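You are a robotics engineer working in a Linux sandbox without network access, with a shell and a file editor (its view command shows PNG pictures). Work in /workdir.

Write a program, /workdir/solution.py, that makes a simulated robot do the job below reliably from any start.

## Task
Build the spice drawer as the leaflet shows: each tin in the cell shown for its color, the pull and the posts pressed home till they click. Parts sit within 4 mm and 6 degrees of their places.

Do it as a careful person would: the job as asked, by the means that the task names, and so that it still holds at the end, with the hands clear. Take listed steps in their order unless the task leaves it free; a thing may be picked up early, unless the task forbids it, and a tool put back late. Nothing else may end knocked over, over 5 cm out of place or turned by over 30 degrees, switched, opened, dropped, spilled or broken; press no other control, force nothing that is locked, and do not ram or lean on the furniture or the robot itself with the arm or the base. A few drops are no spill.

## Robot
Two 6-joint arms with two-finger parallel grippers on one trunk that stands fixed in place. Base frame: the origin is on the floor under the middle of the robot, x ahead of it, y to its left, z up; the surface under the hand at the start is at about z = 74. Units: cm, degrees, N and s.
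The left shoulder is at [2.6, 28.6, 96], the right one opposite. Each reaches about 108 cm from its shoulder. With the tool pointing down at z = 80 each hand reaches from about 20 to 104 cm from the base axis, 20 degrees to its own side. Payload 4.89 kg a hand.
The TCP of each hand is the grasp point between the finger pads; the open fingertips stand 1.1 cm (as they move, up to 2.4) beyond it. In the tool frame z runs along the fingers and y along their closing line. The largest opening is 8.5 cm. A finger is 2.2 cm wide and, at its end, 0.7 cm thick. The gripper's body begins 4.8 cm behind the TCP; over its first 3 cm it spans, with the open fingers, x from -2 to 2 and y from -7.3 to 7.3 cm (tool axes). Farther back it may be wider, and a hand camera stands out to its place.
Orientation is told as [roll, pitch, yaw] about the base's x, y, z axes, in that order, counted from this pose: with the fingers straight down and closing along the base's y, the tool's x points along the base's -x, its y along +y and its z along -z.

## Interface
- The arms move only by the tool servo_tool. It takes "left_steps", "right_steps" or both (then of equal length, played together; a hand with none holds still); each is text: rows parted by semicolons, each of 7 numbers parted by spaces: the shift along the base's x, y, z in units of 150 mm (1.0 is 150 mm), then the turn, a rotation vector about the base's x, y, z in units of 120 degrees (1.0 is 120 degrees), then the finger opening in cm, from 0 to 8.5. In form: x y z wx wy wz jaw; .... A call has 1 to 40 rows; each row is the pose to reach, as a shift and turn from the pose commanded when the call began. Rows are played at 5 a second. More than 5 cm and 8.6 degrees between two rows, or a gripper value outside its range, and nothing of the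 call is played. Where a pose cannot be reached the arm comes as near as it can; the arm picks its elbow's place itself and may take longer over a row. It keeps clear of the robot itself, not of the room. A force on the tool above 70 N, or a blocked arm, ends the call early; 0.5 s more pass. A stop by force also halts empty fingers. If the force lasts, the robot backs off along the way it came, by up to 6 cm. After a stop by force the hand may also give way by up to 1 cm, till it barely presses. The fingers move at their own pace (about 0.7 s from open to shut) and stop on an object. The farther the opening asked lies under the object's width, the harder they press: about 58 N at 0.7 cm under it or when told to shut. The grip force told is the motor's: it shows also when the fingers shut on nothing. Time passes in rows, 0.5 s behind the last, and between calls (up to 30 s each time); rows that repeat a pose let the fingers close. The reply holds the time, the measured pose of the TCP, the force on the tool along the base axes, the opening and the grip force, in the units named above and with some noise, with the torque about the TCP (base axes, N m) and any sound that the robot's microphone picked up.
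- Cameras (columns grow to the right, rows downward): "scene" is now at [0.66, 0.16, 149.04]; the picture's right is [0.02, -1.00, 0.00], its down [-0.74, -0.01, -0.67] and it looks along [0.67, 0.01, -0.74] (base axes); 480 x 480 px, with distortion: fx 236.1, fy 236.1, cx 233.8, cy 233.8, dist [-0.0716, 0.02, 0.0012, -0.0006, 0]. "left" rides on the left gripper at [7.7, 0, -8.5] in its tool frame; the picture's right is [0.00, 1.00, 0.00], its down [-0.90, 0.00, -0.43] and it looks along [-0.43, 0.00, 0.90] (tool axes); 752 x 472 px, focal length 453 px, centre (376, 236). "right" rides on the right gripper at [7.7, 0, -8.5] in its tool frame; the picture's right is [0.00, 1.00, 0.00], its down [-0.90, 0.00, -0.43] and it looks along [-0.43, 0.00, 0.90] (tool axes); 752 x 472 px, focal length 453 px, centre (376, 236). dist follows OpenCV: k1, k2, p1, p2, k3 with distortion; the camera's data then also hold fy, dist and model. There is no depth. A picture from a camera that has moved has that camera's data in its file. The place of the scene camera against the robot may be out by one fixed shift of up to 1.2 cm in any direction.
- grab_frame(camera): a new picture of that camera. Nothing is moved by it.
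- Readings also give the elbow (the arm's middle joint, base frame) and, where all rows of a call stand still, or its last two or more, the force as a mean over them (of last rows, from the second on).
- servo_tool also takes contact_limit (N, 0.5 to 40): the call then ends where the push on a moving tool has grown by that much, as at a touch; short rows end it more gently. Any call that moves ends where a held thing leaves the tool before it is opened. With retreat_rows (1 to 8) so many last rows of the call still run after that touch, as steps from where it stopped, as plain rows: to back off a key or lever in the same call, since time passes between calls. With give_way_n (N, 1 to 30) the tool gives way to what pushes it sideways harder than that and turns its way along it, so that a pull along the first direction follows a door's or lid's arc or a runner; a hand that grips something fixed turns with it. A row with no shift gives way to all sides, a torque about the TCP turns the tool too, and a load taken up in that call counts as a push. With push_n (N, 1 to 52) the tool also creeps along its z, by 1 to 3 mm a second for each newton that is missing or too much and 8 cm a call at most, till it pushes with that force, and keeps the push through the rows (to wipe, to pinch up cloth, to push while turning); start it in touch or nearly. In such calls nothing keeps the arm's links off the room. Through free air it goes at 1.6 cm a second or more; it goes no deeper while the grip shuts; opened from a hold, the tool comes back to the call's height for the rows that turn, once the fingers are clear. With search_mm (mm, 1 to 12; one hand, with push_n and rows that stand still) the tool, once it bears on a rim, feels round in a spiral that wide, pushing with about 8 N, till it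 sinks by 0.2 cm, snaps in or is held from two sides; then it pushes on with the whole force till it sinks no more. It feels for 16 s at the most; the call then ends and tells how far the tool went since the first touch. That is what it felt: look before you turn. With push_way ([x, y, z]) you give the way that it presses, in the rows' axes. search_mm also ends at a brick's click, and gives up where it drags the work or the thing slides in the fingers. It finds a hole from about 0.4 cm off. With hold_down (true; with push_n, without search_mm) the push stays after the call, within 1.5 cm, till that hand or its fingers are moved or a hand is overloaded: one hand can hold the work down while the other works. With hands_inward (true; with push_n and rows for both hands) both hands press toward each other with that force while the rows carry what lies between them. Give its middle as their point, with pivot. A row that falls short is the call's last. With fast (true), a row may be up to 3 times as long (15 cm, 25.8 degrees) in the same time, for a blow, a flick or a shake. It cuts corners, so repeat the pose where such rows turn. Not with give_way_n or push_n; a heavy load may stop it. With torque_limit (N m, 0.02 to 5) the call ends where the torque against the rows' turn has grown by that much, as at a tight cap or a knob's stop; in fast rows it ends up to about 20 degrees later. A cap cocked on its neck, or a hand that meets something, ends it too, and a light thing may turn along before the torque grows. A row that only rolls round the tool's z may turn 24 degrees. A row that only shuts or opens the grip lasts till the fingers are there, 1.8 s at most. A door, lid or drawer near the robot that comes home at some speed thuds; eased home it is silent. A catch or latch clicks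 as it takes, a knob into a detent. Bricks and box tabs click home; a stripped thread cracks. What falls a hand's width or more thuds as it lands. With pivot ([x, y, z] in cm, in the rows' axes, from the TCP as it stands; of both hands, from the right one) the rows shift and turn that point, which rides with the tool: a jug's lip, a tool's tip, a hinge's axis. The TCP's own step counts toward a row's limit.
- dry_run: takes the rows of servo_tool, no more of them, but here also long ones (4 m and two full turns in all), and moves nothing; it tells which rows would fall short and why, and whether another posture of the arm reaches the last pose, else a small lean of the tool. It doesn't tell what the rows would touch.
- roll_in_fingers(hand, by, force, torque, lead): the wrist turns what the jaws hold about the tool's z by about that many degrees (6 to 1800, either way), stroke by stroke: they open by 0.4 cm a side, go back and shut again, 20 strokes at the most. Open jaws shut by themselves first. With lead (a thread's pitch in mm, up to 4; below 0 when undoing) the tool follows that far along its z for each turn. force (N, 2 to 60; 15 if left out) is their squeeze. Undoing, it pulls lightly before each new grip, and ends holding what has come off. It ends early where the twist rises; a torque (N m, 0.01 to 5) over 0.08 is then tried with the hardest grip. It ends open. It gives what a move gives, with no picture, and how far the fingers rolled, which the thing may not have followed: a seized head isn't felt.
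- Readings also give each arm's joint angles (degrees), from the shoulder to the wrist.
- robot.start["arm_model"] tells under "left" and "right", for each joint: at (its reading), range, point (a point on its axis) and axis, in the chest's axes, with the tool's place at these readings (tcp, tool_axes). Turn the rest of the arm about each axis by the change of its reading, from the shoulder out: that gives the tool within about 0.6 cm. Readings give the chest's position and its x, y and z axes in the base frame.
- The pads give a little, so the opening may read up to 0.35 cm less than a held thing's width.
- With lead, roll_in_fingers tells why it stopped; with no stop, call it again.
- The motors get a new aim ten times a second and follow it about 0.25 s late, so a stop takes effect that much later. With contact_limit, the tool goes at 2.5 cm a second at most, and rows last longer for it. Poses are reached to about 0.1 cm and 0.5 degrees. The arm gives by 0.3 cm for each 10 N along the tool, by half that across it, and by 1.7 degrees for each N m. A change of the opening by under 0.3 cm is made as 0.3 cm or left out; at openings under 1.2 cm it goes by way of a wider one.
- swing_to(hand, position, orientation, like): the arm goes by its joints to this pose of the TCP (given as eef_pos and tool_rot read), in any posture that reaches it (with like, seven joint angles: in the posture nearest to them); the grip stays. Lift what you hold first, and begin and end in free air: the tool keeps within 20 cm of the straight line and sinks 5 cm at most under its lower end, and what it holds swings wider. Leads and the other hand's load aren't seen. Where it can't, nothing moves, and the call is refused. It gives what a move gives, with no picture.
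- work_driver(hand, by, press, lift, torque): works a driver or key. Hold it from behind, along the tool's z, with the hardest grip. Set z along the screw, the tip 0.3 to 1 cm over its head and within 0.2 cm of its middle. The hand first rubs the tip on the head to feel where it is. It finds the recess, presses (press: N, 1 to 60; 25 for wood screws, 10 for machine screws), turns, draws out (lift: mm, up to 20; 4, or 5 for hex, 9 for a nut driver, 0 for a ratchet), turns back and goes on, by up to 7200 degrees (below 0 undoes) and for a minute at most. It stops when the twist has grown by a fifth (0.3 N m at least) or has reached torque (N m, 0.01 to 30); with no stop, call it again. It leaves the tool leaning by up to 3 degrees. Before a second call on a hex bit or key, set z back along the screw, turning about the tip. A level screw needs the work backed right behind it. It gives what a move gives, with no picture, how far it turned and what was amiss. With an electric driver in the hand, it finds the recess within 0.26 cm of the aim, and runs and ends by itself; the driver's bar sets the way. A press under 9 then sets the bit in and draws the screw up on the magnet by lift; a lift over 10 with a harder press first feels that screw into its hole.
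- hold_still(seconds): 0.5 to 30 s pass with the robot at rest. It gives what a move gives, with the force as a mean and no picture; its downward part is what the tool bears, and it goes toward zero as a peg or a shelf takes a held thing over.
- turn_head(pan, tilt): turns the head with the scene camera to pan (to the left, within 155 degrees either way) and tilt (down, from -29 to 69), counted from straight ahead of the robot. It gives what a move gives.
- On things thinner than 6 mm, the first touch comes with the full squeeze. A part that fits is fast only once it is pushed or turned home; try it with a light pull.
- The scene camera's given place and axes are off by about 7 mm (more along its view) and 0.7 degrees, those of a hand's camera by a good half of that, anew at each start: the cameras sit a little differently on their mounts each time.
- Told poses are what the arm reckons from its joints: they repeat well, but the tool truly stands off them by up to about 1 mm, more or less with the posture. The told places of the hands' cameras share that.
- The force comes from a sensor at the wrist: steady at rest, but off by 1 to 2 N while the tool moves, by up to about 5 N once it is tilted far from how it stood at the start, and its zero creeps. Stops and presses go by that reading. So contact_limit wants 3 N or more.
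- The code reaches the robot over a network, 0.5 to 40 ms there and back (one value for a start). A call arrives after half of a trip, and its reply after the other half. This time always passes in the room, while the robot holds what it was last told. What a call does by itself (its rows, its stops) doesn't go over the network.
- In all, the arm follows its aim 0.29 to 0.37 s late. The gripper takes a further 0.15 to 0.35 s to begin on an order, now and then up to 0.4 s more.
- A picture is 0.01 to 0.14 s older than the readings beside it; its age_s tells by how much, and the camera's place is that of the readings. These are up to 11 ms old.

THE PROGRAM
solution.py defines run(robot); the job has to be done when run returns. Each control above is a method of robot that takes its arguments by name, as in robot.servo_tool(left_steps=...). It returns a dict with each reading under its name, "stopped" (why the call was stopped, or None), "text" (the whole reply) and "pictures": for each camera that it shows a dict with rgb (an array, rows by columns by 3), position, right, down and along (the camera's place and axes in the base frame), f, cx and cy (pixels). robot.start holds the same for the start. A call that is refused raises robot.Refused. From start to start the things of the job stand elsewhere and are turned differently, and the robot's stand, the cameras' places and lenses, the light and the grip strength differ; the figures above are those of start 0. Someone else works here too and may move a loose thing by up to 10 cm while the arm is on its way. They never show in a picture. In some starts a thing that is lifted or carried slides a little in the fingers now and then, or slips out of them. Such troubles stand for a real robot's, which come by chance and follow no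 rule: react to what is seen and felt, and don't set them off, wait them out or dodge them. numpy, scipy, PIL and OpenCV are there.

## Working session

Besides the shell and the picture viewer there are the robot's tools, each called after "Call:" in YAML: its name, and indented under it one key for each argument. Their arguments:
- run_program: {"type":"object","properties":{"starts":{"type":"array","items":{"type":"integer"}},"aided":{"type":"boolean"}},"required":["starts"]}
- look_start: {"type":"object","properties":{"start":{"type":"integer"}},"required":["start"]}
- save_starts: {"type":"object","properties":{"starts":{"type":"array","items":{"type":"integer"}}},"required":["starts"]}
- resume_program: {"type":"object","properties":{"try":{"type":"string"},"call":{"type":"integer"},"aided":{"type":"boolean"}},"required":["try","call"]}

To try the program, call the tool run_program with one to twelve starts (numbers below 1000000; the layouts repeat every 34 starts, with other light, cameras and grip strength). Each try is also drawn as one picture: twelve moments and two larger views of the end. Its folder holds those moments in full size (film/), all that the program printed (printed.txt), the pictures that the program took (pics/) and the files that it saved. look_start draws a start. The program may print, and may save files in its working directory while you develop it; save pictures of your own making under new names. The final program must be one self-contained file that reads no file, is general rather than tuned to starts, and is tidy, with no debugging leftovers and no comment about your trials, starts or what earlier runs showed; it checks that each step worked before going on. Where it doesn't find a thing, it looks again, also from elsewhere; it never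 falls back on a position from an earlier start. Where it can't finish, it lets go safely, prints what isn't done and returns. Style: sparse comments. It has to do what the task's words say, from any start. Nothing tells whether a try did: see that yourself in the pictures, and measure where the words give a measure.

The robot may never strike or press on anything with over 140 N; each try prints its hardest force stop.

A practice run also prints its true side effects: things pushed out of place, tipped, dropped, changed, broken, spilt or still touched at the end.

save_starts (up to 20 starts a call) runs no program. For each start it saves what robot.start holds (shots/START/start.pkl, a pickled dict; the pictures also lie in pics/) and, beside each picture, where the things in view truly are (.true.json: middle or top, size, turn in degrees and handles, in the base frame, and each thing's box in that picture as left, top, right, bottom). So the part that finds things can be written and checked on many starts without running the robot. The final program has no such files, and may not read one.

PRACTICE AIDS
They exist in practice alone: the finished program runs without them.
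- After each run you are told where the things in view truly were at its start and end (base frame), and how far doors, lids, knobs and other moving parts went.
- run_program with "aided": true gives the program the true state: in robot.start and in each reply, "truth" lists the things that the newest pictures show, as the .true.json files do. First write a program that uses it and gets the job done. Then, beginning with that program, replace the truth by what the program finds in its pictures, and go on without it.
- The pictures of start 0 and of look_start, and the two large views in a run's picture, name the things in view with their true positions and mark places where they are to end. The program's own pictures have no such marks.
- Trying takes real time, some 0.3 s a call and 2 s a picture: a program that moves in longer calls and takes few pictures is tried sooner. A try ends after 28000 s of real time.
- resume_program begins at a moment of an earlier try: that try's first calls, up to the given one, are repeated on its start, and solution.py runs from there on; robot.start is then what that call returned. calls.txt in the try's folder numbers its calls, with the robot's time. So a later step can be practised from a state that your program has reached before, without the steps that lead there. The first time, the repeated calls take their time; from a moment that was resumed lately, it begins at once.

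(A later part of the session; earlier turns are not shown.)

View /workdir/tmp/m.png

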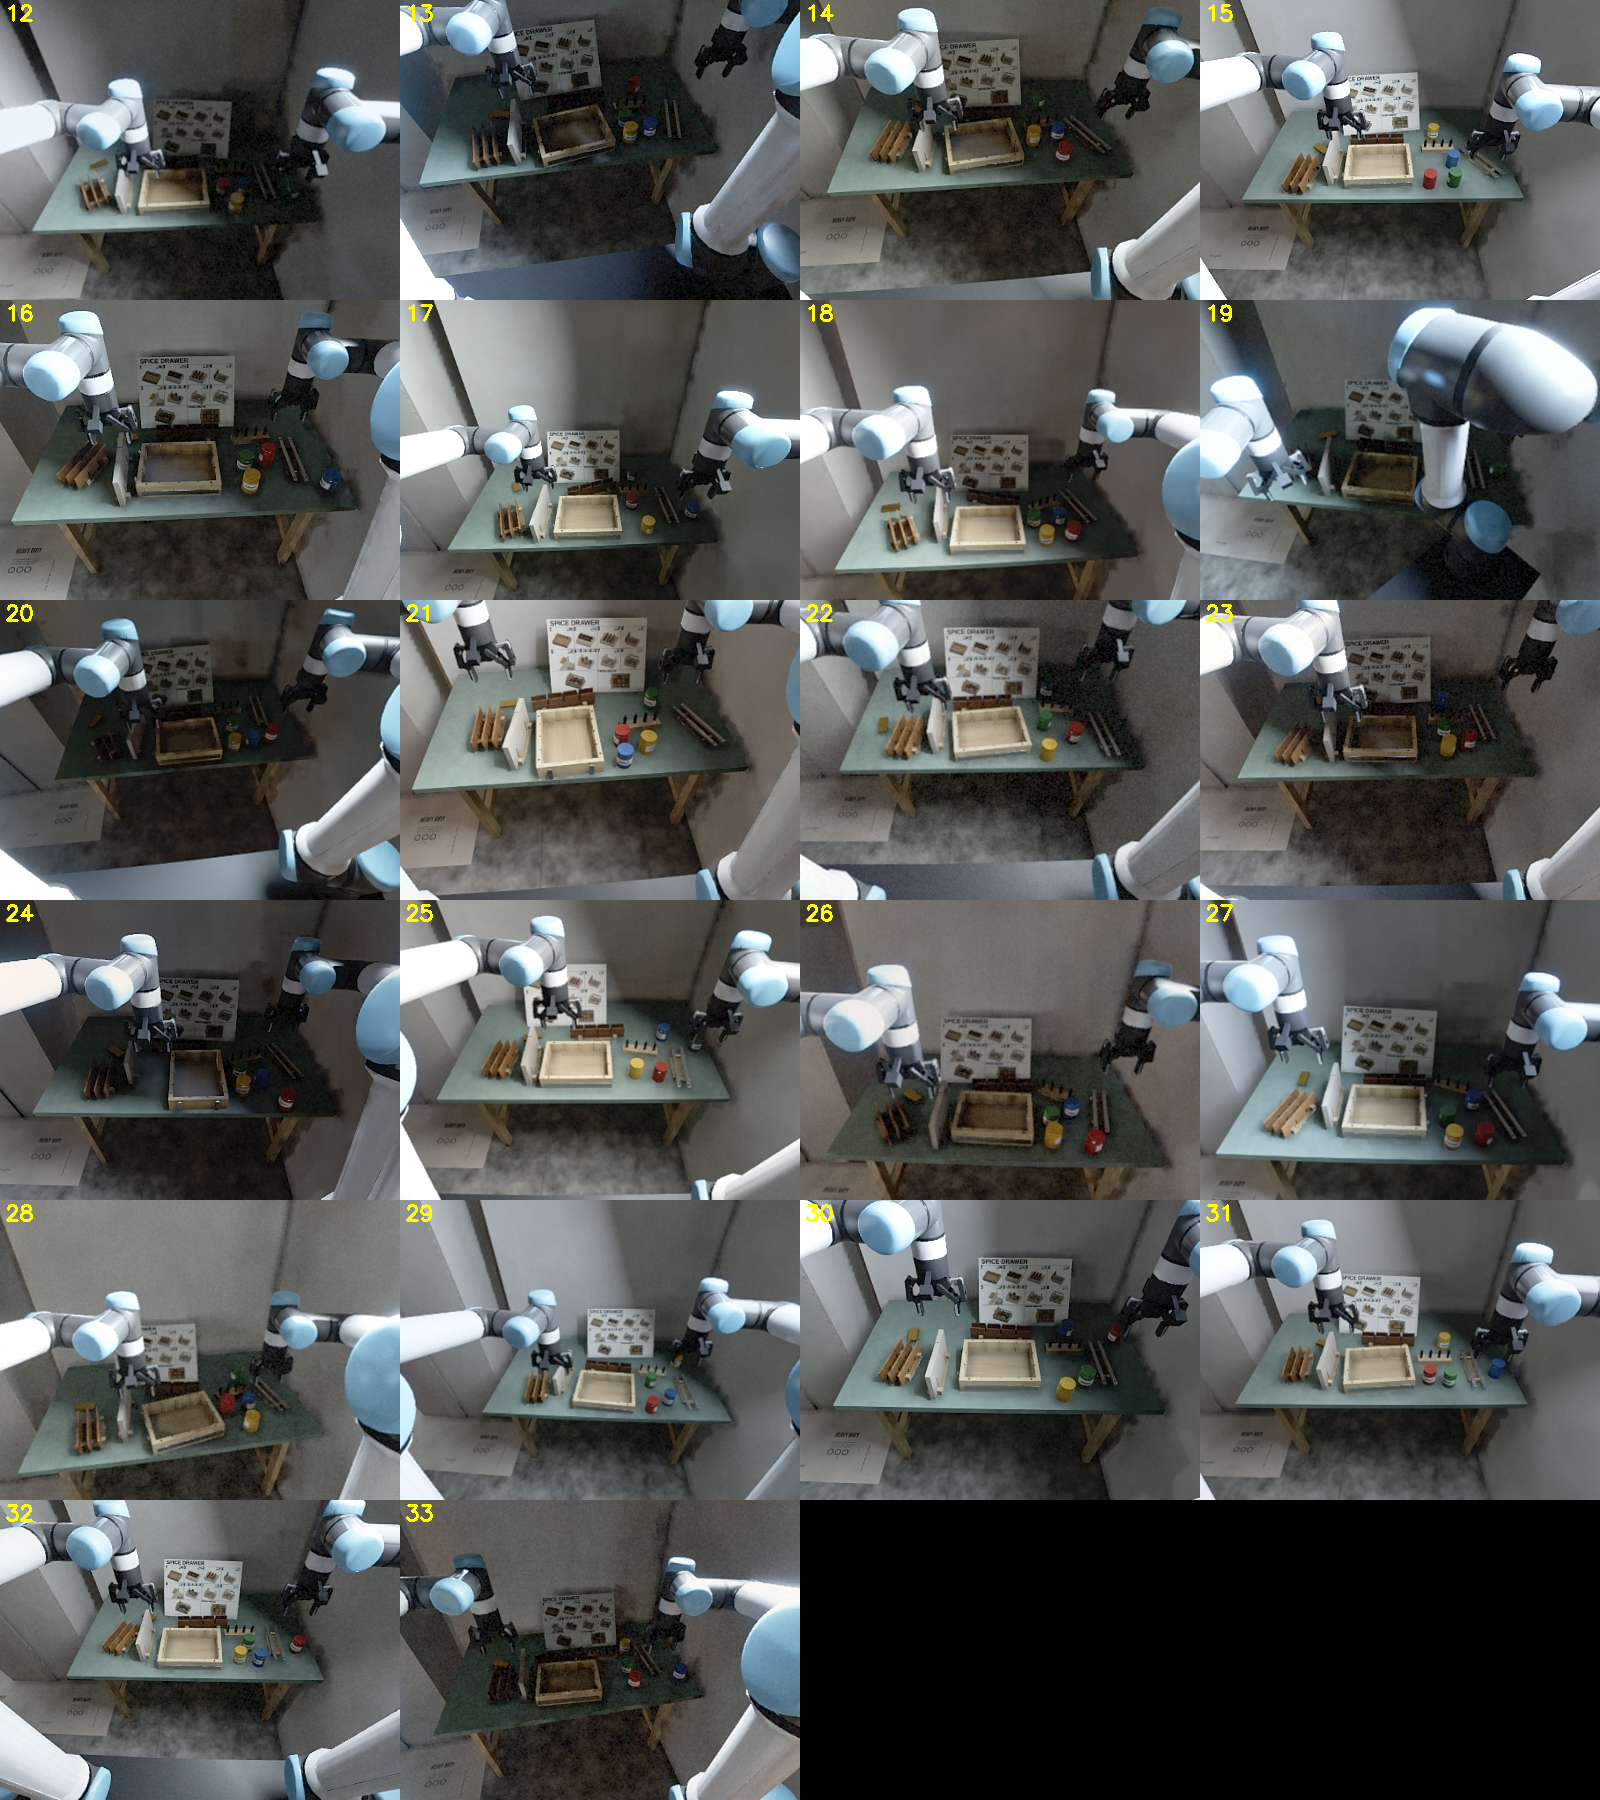

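```bash
cd /workdir; mkdir -p dev; cat > dev/mini.py <<'E'
import numpy as np, cv2, pickle, time, os
from scipy.spatial.transform import Rotation as Rot
R0=np.diag([-1.,1,-1])
def RM(r=0,p=0,y=0): return Rot.from_euler('xyz',[r,p,y],degrees=True).as_matrix()@R0
class Arm:
    def __init__(s,robot,h):
        s.r=robot;s.h=h;st=robot.start
        s.p=np.array(st[h+'_eef_pos']);s.R=RM(*st[h+'_tool_rot']);s.j=8.5
    def go(s,p=None,R=None,j=None,step=4.0,hold=0,**kw):
        p=s.p if p is None else np.array(p,float); R=s.R if R is None else R; j=s.j if j is None else j
        d=p-s.p; w=Rot.from_matrix(R@s.R.T).as_rotvec(degrees=True)
        n=max(1,int(np.ceil(max(np.linalg.norm(d)/step,np.linalg.norm(w)/7))))
        rows=[list(d*k/n/15)+list(w*k/n/120)+[j] for k in range(1,n+1)]
        rows+=[rows[-1]]*hold
        o=s.r.servo_tool(**{s.h+'_steps':';'.join(' '.join('%.5f'%v for v in r) for r in rows)},**kw)
        s.p,s.R,s.j=p,R,j
        if o['stopped']:
            s.p=np.array(o[s.h+'_eef_pos']);s.R=RM(*o[s.h+'_tool_rot'])
        print(s.h,'go',np.round(p,2),'->',o[s.h+'_eef_pos'],o[s.h+'_tool_rot'],o[s.h+'_contact_force'],o[s.h+'_gripper_width'],o['stopped'],list(o['pictures']))
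        return o
E
cat dev/mini.py > solution.py; cat >> solution.py <<'E'
def run(robot):
    print(os.getcwd(), os.path.exists('/workdir/dev'), os.listdir('.'))
    print([a for a in dir(robot) if not a.startswith('_')])
    L=Arm(robot,'left');Rr=Arm(robot,'right')
    L.go([60,35,108])
    o=Rr.go([70,-10,105],RM(0,-30,0));print(o['text'])
    robot.grab_frame(camera='right')
    Rr.go([80,0,102],RM(0,-50,0))
    o=robot.grab_frame(camera='right');print(o['text'],o.keys())
    for p in [(92,8,102),(92,-6,102),(92,8,95),(92,-6,95)]:
        Rr.go(p,RM(0,-45,0))
        robot.grab_frame(camera='right')
    Rr.go([80,0,102],RM(0,0,0))
    for p in [(70,5,100),(70,5,92),(85,0,95),(85,-22,95),(75,-40,95)]:
        Rr.go(p,RM(0,0,0))
        robot.grab_frame(camera='right')
    for p in [(70,42,95),(90,40,95),(80,25,100)]:
        L.go(p,RM(0,0,0))
        robot.grab_frame(camera='left')
E
```

```text
(no output)
```

Call:
run_program:
  starts: [8]
  aided: true

```text
start 8: the program ran to its end; ended at 29 s after 30 calls; force stops 0; side effects: none; picture: runs/003_start8/film.png
truly, at the start (base frame, cm): spice drawer box middle [69.6, 4.9, 77.1], turned -88.0 degrees; long divider middle [89.7, 3.7, 77.3], turned -88.0 degrees; long divider middle [93.3, 3.8, 77.3], turned -88.0 degrees; short divider middle [69.9, 45.0, 77.3], turned -12.0 degrees; short divider middle [69.0, 41.3, 77.3], turned -12.0 degrees; short divider middle [68.2, 37.6, 77.3], turned -12.0 degrees; slotted drawer front middle [83.2, 25.4, 80.6], turned -85.0 degrees; paprika tin middle [91.3, -41.4, 77.9], turned 90.0 degrees; basil tin middle [103.3, -28.1, 77.9], turned -111.0 degrees; curry tin middle [92.2, -23.1, 77.9], turned -167.0 degrees; salt tin middle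 [69.5, -27.9, 77.9], turned -83.0 degrees; gallery rail middle [71.3, -36.7, 76.1], turned -2.0 degrees; gallery rail middle [71.2, -40.9, 76.1], turned -2.0 degrees; edge pull middle [89.0, 39.3, 74.9], turned 118.0 degrees; rail post middle [82.1, -18.7, 78.1], turned -82.0 degrees; rail post middle [82.7, -22.8, 78.1], turned -82.0 degrees
truly, at the end (base frame, cm): spice drawer box middle [69.6, 4.9, 77.1], turned -88.0 degrees; long divider middle [89.7, 3.7, 77.3], turned -88.0 degrees; long divider middle [93.3, 3.8, 77.3], turned -88.0 degrees; short divider middle [69.9, 45.0, 77.3], turned -12.0 degrees; short divider middle [69.0, 41.3, 77.3], turned -12.0 degrees; short divider middle [68.2, 37.6, 77.3], turned -12.0 degrees; slotted drawer front middle [83.2, 25.4, 80.6], turned -85.0 degrees; paprika tin middle [91.3, -41.4, 77.9], turned 90.0 degrees; basil tin middle [103.3, -28.1, 77.9], turned -111.0 degrees; curry tin middle [92.2, -23.1, 77.9], turned -167.0 degrees; salt tin middle [69.5, -27.9, 77.9], turned -83.0 degrees; gallery rail middle [71.3, -36.7, 76.1], turned -2.0 degrees; gallery rail middle [71.2, -40.9, 76.1], turned -2.0 degrees; edge pull middle [89.0, 39.3, 74.9], turned 118.0 degrees; rail post middle [82.1, -18.7, 78.1], turned -82.0 degrees; rail post middle [82.7, -22.8, 78.1], turned -82.0 degrees
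_start8 True ['.link', 'solution.py', 'printed.txt', 'pics']
['Refused', 'start']
left go [ 60.  35. 108.] -> [59.95, 35.02, 107.97] [-0.2, -0.1, 0.0] [0.1, 0.1, -0.1] 8.51 None []
right go [ 70. -10. 105.] -> [69.97, -9.98, 105.0] [-0.1, -29.9, -0.2] [1.0, 1.1, -0.4] 8.51 None []
t: 4.1
left_eef_pos: [59.97, 35.02, 107.97]
left_tool_rot: [0.0, 0.0, 0.0]
left_contact_force: [-0.1, 0.3, -0.1]
left_wrist_torque: [-0.02, -0.01, 0.0]
left_gripper_width: 8.51
left_gripper_force: 0.0
left_joint angles: [-6.9, 5.5, 0.0, 93.5, 99.0, 90.0, -6.9]
left_elbow: [10.1, 41.81, 138.29]
right_eef_pos: [69.97, -9.98, 105.0]
right_tool_rot: [-0.1, -29.9, -0.2]
right_contact_force: [1.0, 1.1, -0.4]
right_wrist_torque: [-0.16, 0.1, -0.11]
right_gripper_width: 8.51
right_gripper_force: 0.1
right_joint angles: [19.0, 19.8, 0.0, 92.3, 140.6, 99.5, 16.8]
right_elbow: [19.4, -36.6, 136.0]
right joints allow a turn about the tool's z of: [150.0, -190.0]
chest position: [0.01, -0.0, 96.01]
chest axes: [[1.0, 0.0001, 0.0001], [-0.0001, 1.0, 0.0], [-0.0001, 0.0, 1.0]]
head pan, tilt: [0.5, 52.9]
right go [ 80.   0. 102.] -> [80.05, 0.02, 102.04] [0.1, -50.1, -0.3] [1.7, 1.1, -0.8] 8.51 None []
taken dict_keys(['stopped', 'text', 'taken', 'truth', 'pictures'])
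right go [ 92.   8. 102.] -> [92.02, 8.03, 102.02] [0.2, -44.9, -0.1] [1.5, 0.5, -0.4] 8.51 None []
right go [ 92.  -6. 102.] -> [91.97, -6.01, 102.05] [0.3, -45.0, -0.1] [1.8, 1.8, 0.0] 8.51 None []
right go [92.  8. 95.] -> [91.96, 8.02, 95.03] [0.1, -44.9, -0.1] [2.2, 1.6, -0.8] 8.51 None []
right go [92. -6. 95.] -> [91.95, -6.01, 95.0] [0.3, -45.0, -0.1] [2.2, 1.4, -0.4] 8.51 None []
right go [ 80.   0. 102.] -> [80.01, 0.09, 102.06] [0.0, -0.1, 0.0] [0.1, 0.1, 0.4] 8.51 None []
right go [ 70.   5. 100.] -> [69.99, 4.98, 100.04] [0.0, 0.0, 0.0] [0.3, 0.7, 0.0] 8.51 None []
right go [70.  5. 92.] -> [69.91, 4.99, 92.01] [0.0, 0.1, 0.0] [0.5, 0.7, -0.6] 8.51 None []
right go [85.  0. 95.] -> [84.93, -0.07, 94.96] [0.1, 0.0, 0.0] [-0.1, 1.1, -0.1] 8.51 None []
right go [ 85. -22.  95.] -> [85.05, -21.9, 95.04] [0.0, 0.1, 0.0] [0.0, 0.8, 0.3] 8.51 None []
right go [ 75. -40.  95.] -> [75.04, -39.92, 95.06] [0.1, -0.1, 0.0] [0.1, 0.1, -0.2] 8.51 None []
left go [70. 42. 95.] -> [69.97, 42.01, 94.97] [-0.1, 0.1, 0.0] [0.0, -0.2, 0.5] 8.51 None []
left go [90. 40. 95.] -> [89.97, 39.94, 95.0] [0.0, 0.1, 0.0] [-0.3, -0.1, 0.3] 8.51 None []
left go [ 80.  25. 100.] -> [79.97, 25.0, 99.91] [0.1, 0.0, 0.0] [0.5, 1.0, -0.2] 8.51 None []
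```

```bash
cd /workdir; ls runs/003_start8 runs/003_start8/pics; cat runs/003_start8/calls.txt | head
```

```text
runs/003_start8:
calls.txt
film
film.png
pics
printed.txt
solution.py

runs/003_start8/pics:
000_left.json
000_left.png
000_right.json
000_right.png
000_scene.json
000_scene.png
003_right.json
003_right.png
006_right.json
006_right.png
008_right.json
008_right.png
010_right.json
010_right.png
013_right.json
013_right.png
015_right.json
015_right.png
018_right.json
018_right.png
021_right.json
021_right.png
023_right.json
023_right.png
025_right.json
025_right.png
028_right.json
028_right.png
030_left.json
030_left.png
032_left.json
032_left.png
035_left.json
035_left.png
1 1.7 s servo_tool
2 4.1 s servo_tool
3 4.1 s grab_frame
4 6.4 s servo_tool
5 6.4 s grab_frame
6 8.7 s servo_tool
7 8.7 s grab_frame
8 10.2 s servo_tool
9 10.2 s grab_frame
10 11.6 s servo_tool
```

View /workdir/runs/003_start8/film.png

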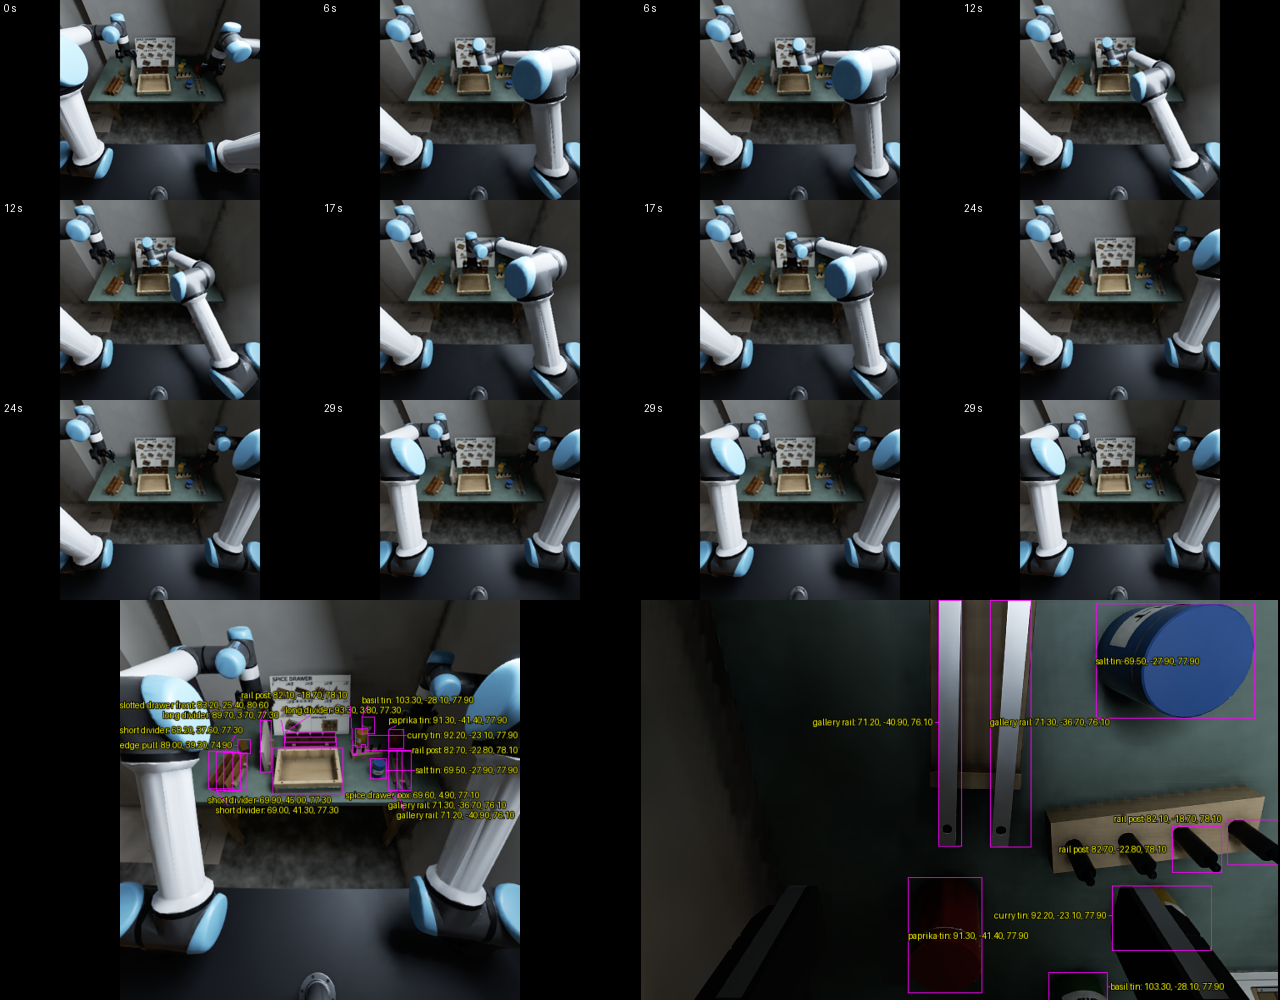

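```bash
cd /workdir; cat > dev/show.py <<'E'
import cv2,sys,numpy as np,argparse
ap=argparse.ArgumentParser();ap.add_argument('f',nargs='+');ap.add_argument('-s',type=float,default=1);ap.add_argument('-g',type=float,default=0.7);ap.add_argument('-c',type=int,default=2);ap.add_argument('-r',action='store_true');ap.add_argument('-o',default='tmp/v.png');ap.add_argument('-b',type=int,nargs=4)
a=ap.parse_args();ims=[]
for f in a.f:
    im=cv2.imread(f)
    if a.b: im=im[a.b[1]:a.b[3],a.b[0]:a.b[2]]
    if a.r: im=im[::-1,::-1]
    im=cv2.resize(im,None,fx=a.s,fy=a.s,interpolation=cv2.INTER_CUBIC if a.s>=1 else cv2.INTER_AREA)
    im=(255*(im/255.)**a.g).astype(np.uint8)
    cv2.putText(im,'/'.join(f.split('/')[-3::2]),(3,12),0,0.4,(0,255,255),1)
    ims.append(im)
H=max(i.shape[0] for i in ims);W=max(i.shape[1] for i in ims)
ims=[cv2.copyMakeBorder(i,0,H-i.shape[0],0,W-i.shape[1],0) for i in ims]
c=min(a.c,len(ims))
while len(ims)%c: ims.append(ims[0]*0)
cv2.imwrite(a.o,np.vstack([np.hstack(ims[i:i+c]) for i in range(0,len(ims),c)]))
E
P=runs/003_start8/pics; python3 dev/show.py -r $P/003_right.png $P/006_right.png $P/008_right.png $P/010_right.png $P/013_right.png $P/015_right.png
```

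```text
(no output)
```

View /workdir/tmp/v.png

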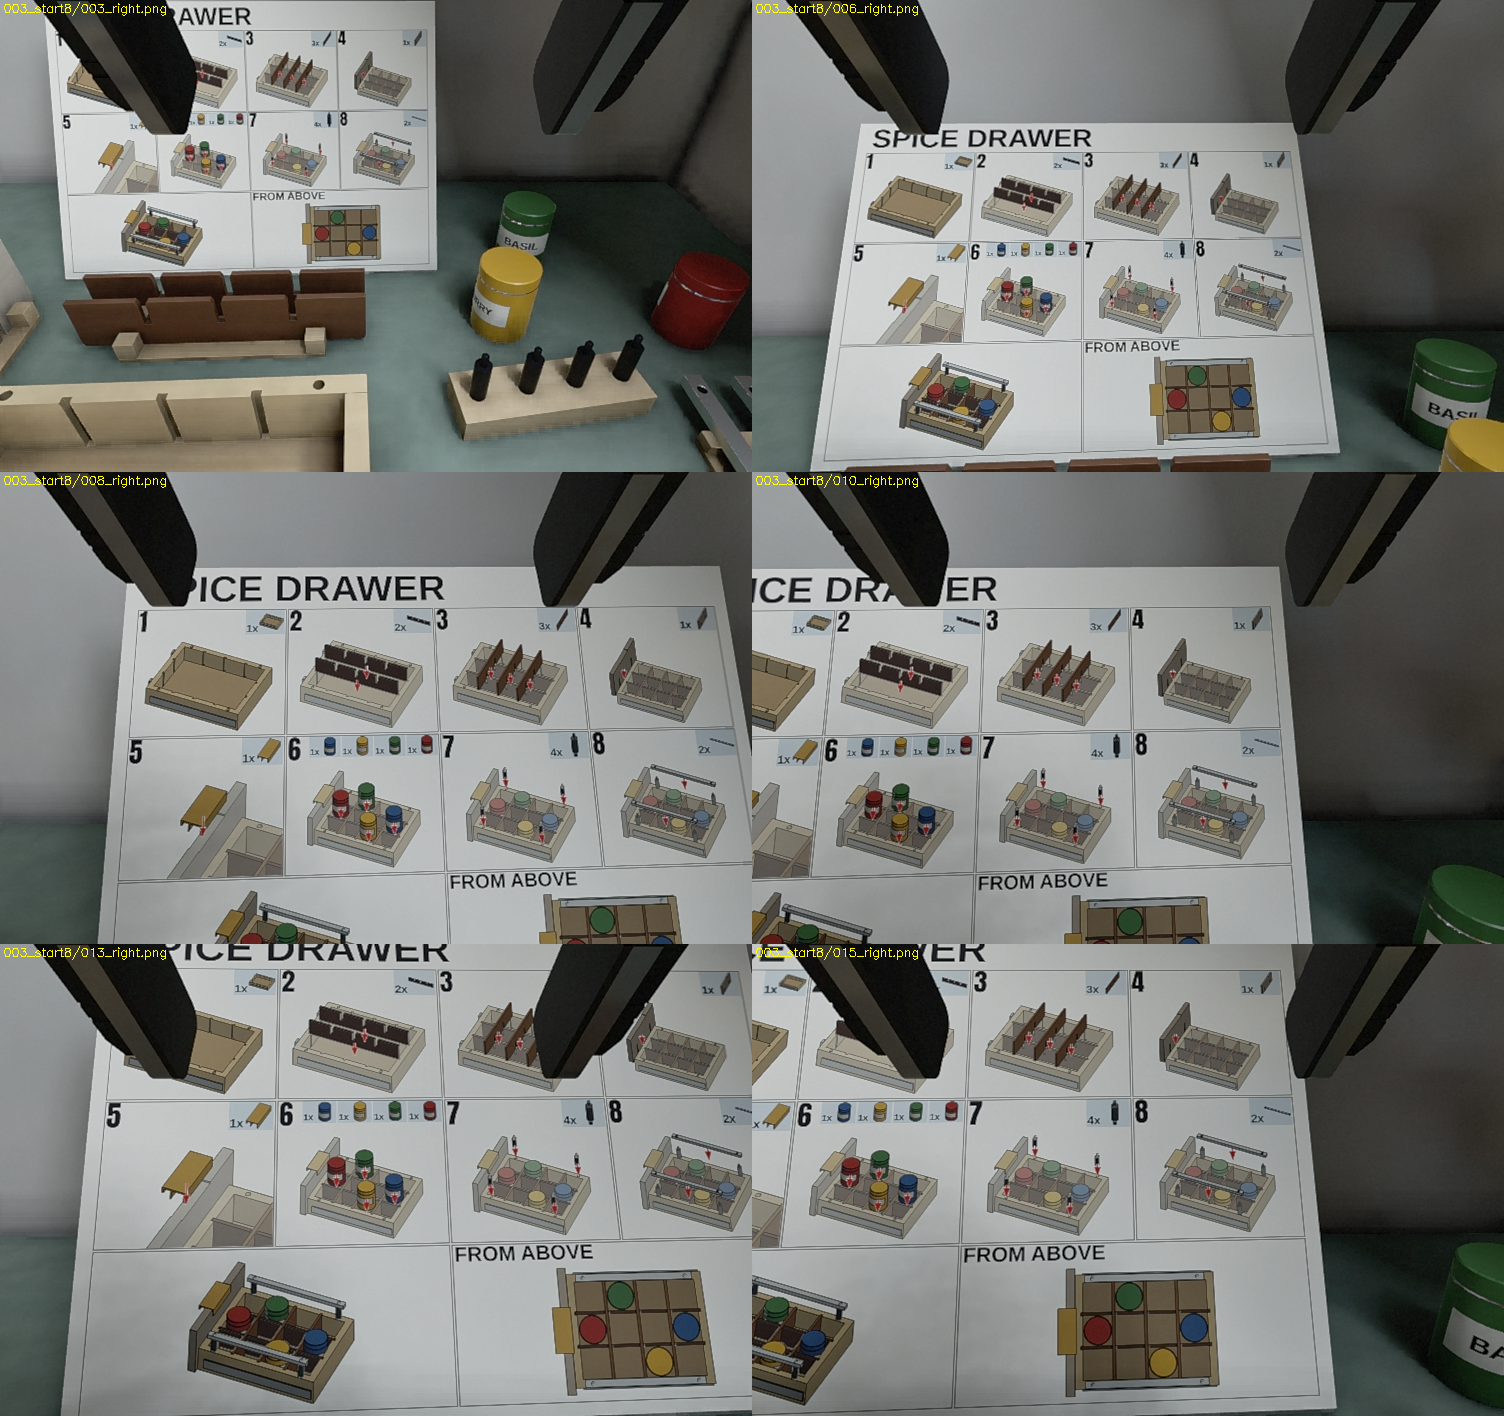

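```bash
cd /workdir; P=runs/003_start8/pics; python3 dev/show.py -r $P/018_right.png $P/021_right.png $P/023_right.png $P/025_right.png $P/028_right.png $P/030_left.png $P/032_left.png $P/035_left.png
```

```text
(no output)
```

View /workdir/tmp/v.png

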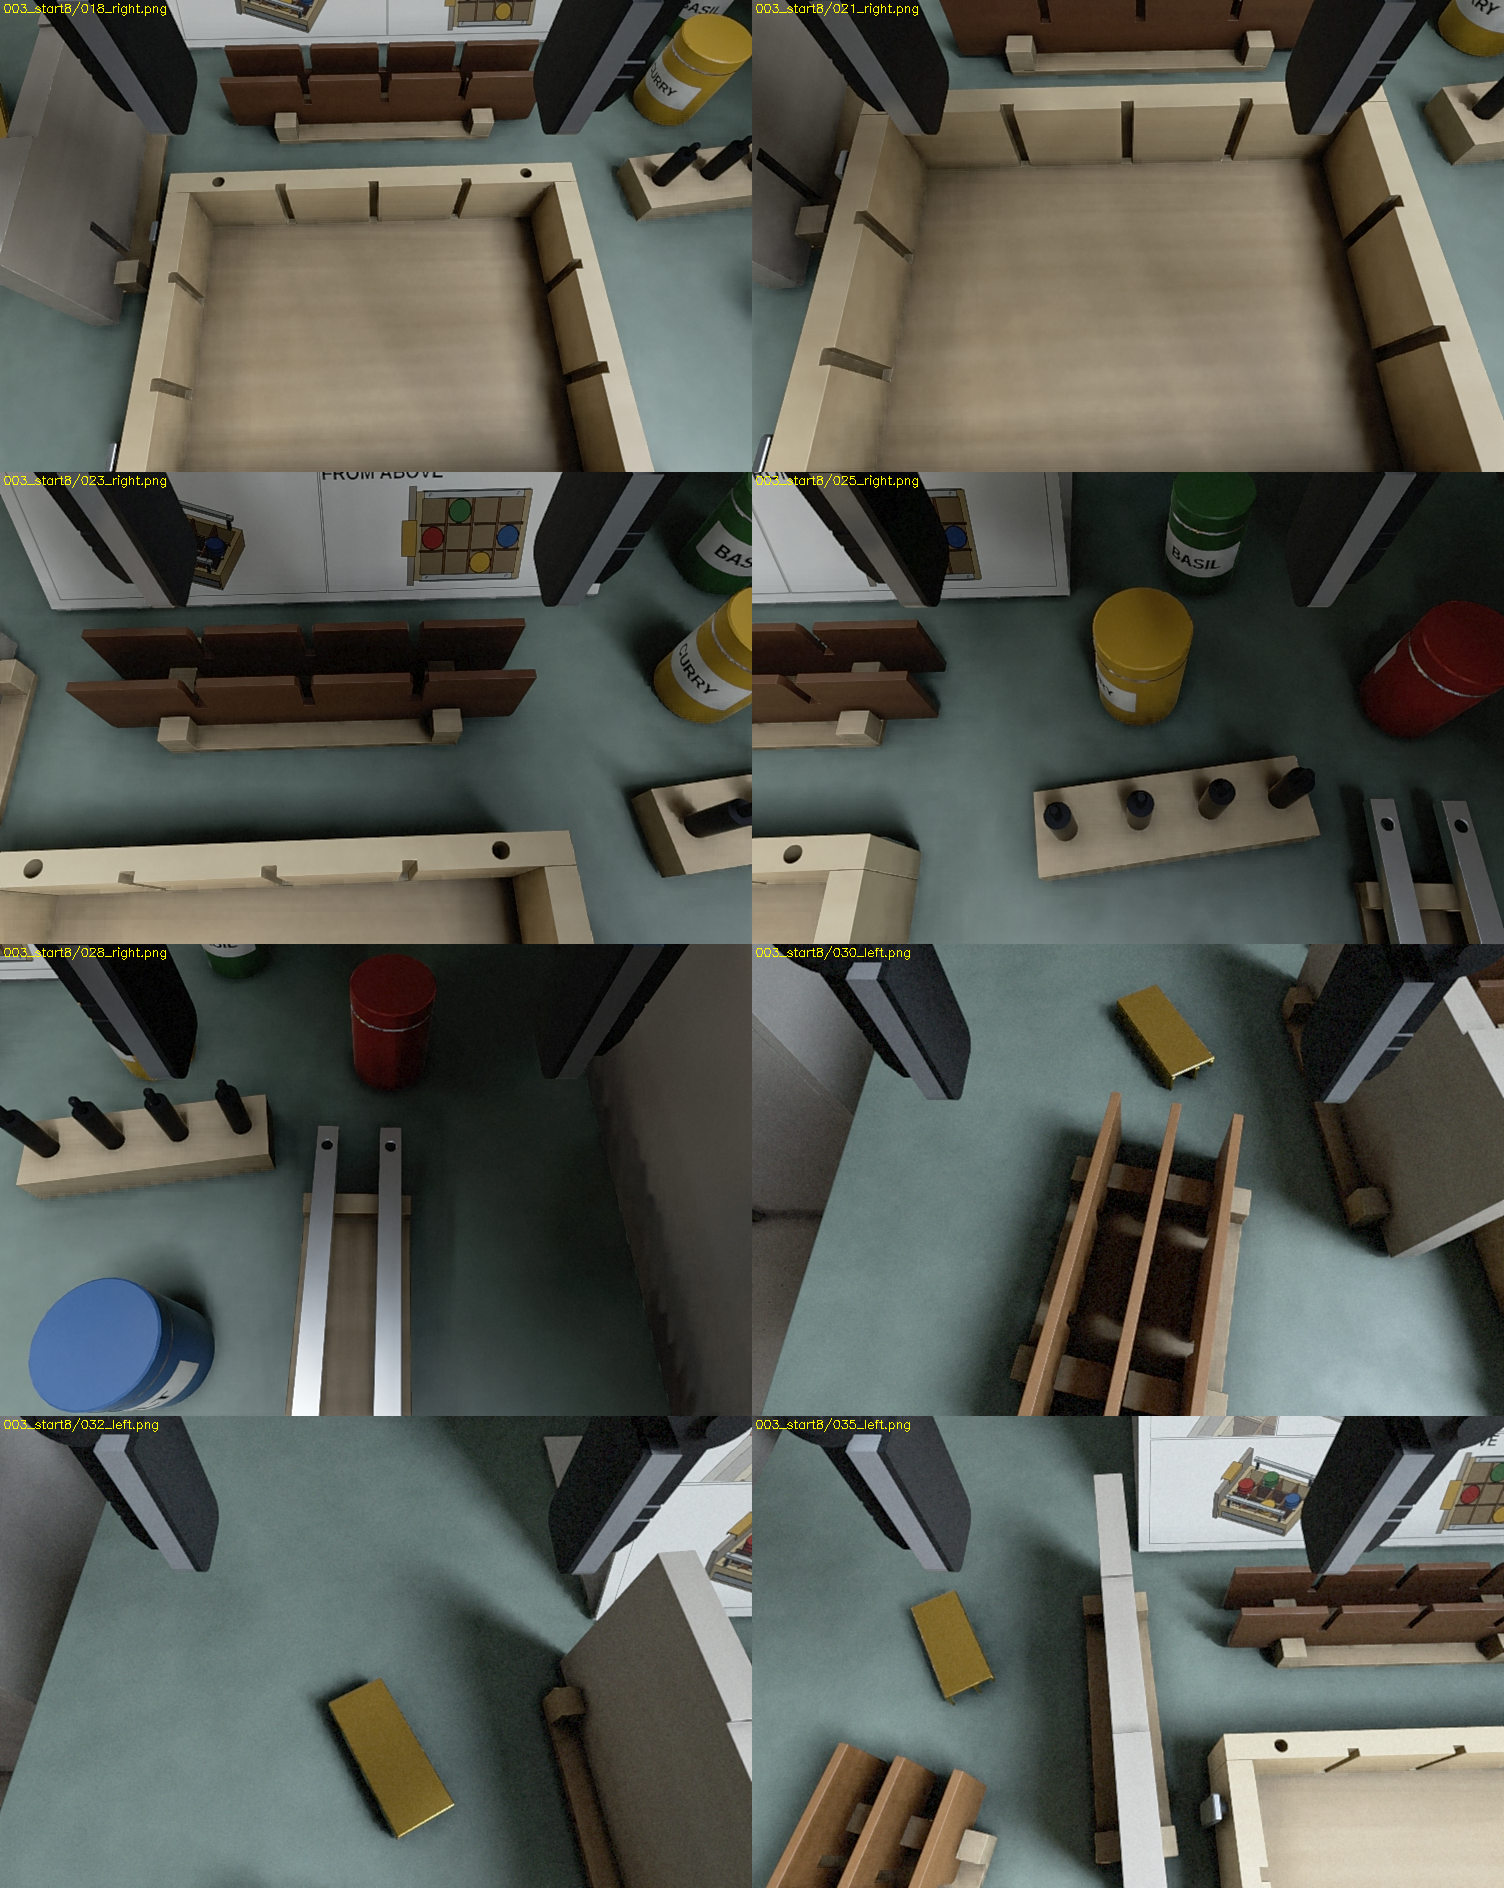

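```bash
cd /workdir; cat > dev/truth.py <<'E'
import json,pickle,numpy as np
def truth(s):
    s=s%34
    seen={}
    for c in ['scene','left','right']:
        for t in json.load(open(f'/workdir/shots/{s}/pics/000_{c}.true.json'))['things']:
            seen[(t['name'],tuple(t['centre']))]=t
    return list(seen.values())
E
cat > dev/plot_layouts.py <<'E'
import sys; sys.path.insert(0,'/workdir/dev')
from truth import *
import cv2
ims=[]
col={'paprika':(0,0,255),'basil':(0,200,0),'curry':(0,220,220),'salt':(255,80,0),'edge':(0,150,255)}
for s in range(34):
    im=np.zeros((240,390,3),np.uint8)+30
    for t in truth(s):
        c=np.array(t['centre'][:2]);a=np.radians(t['yaw']);u=np.array([np.cos(a),np.sin(a)]);v=np.array([-u[1],u[0]])
        P=lambda p:(int((60-p[1])*3),int((112-p[0])*3) if s!=19 else int((100-p[0])*3))
        k=col.get(t['name'].split()[0],(220,220,220))
        if 'tin' in t['name']: cv2.circle(im,P(c),8,k,-1);continue
        pts=[P(c+u*t['size'][0]/2*i+v*t['size'][1]/2*j) for i,j in[(1,1),(1,-1),(-1,-1),(-1,1)]]
        cv2.polylines(im,[np.array(pts)],True,k,1)
        if t['name'] in('spice drawer box','slotted drawer front','edge pull'): cv2.line(im,P(c),P(c-u*6),(255,0,255),1)
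    cv2.putText(im,str(s),(3,15),0,0.5,(0,255,255),1);cv2.rectangle(im,(0,0),(389,239),(90,90,90))
    ims.append(im)
ims+=[ims[0]*0]
cv2.imwrite('tmp/m.png',np.vstack([np.hstack(ims[i:i+5]) for i in range(0,35,5)]))
for n in ['long divider','short divider','slotted drawer front','gallery rail','edge pull','rail post','tin']:
    A=np.array([t['centre']+[t['yaw']] for s in range(34) if s!=19 for t in truth(s) if n in t['name']])
    print(n,A.min(0),A.max(0))
for t in truth(19): print(t['name'],t['centre'],t['yaw'])
E
python3 dev/plot_layouts.py
```

```text
long divider [  85.3   -6.6   77.3 -109. ] [ 98.8  10.7  77.3 -73. ]
short divider [ 64.8  23.2  77.3 -37. ] [82.7 45.7 77.3 33. ]
slotted drawer front [ 67.6  14.7  80.6 -99. ] [ 83.2  27.2  80.6 -82. ]
gallery rail [ 62.8 -54.6  76.1 -18. ] [ 91.7 -31.3  76.1  31. ]
edge pull [  76.3   22.7   74.9 -176. ] [108.8  46.1  74.9 178. ]
rail post [  75.9  -32.8   78.1 -122. ] [ 96.7 -14.4  78.1 -69. ]
tin [  53.2  -60.    77.9 -178. ] [103.3 -10.8  77.9 179. ]
spice drawer box [53.3, -42.9, 77.1] -136.0
long divider [66.8, -54.3, 77.3] -142.0
long divider [69.0, -57.1, 77.3] -142.0
short divider [85.5, -15.8, 77.3] -16.0
short divider [84.5, -19.4, 77.3] -16.0
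short divider [83.4, -23.1, 77.3] -16.0
slotted drawer front [70.5, -27.3, 80.6] -125.0
paprika tin [26.5, -60.8, 77.9] -165.0
basil tin [23.5, -85.3, 77.9] 95.0
curry tin [35.3, -55.9, 77.9] -131.0
salt tin [57.1, -82.3, 77.9] -145.0
gallery rail [33.2, -78.3, 76.1] -44.0
gallery rail [30.3, -81.3, 76.1] -44.0
edge pull [97.2, -39.3, 74.9] 167.0
rail post [47.0, -63.8, 78.1] -115.0
rail post [45.2, -67.6, 78.1] -115.0
```

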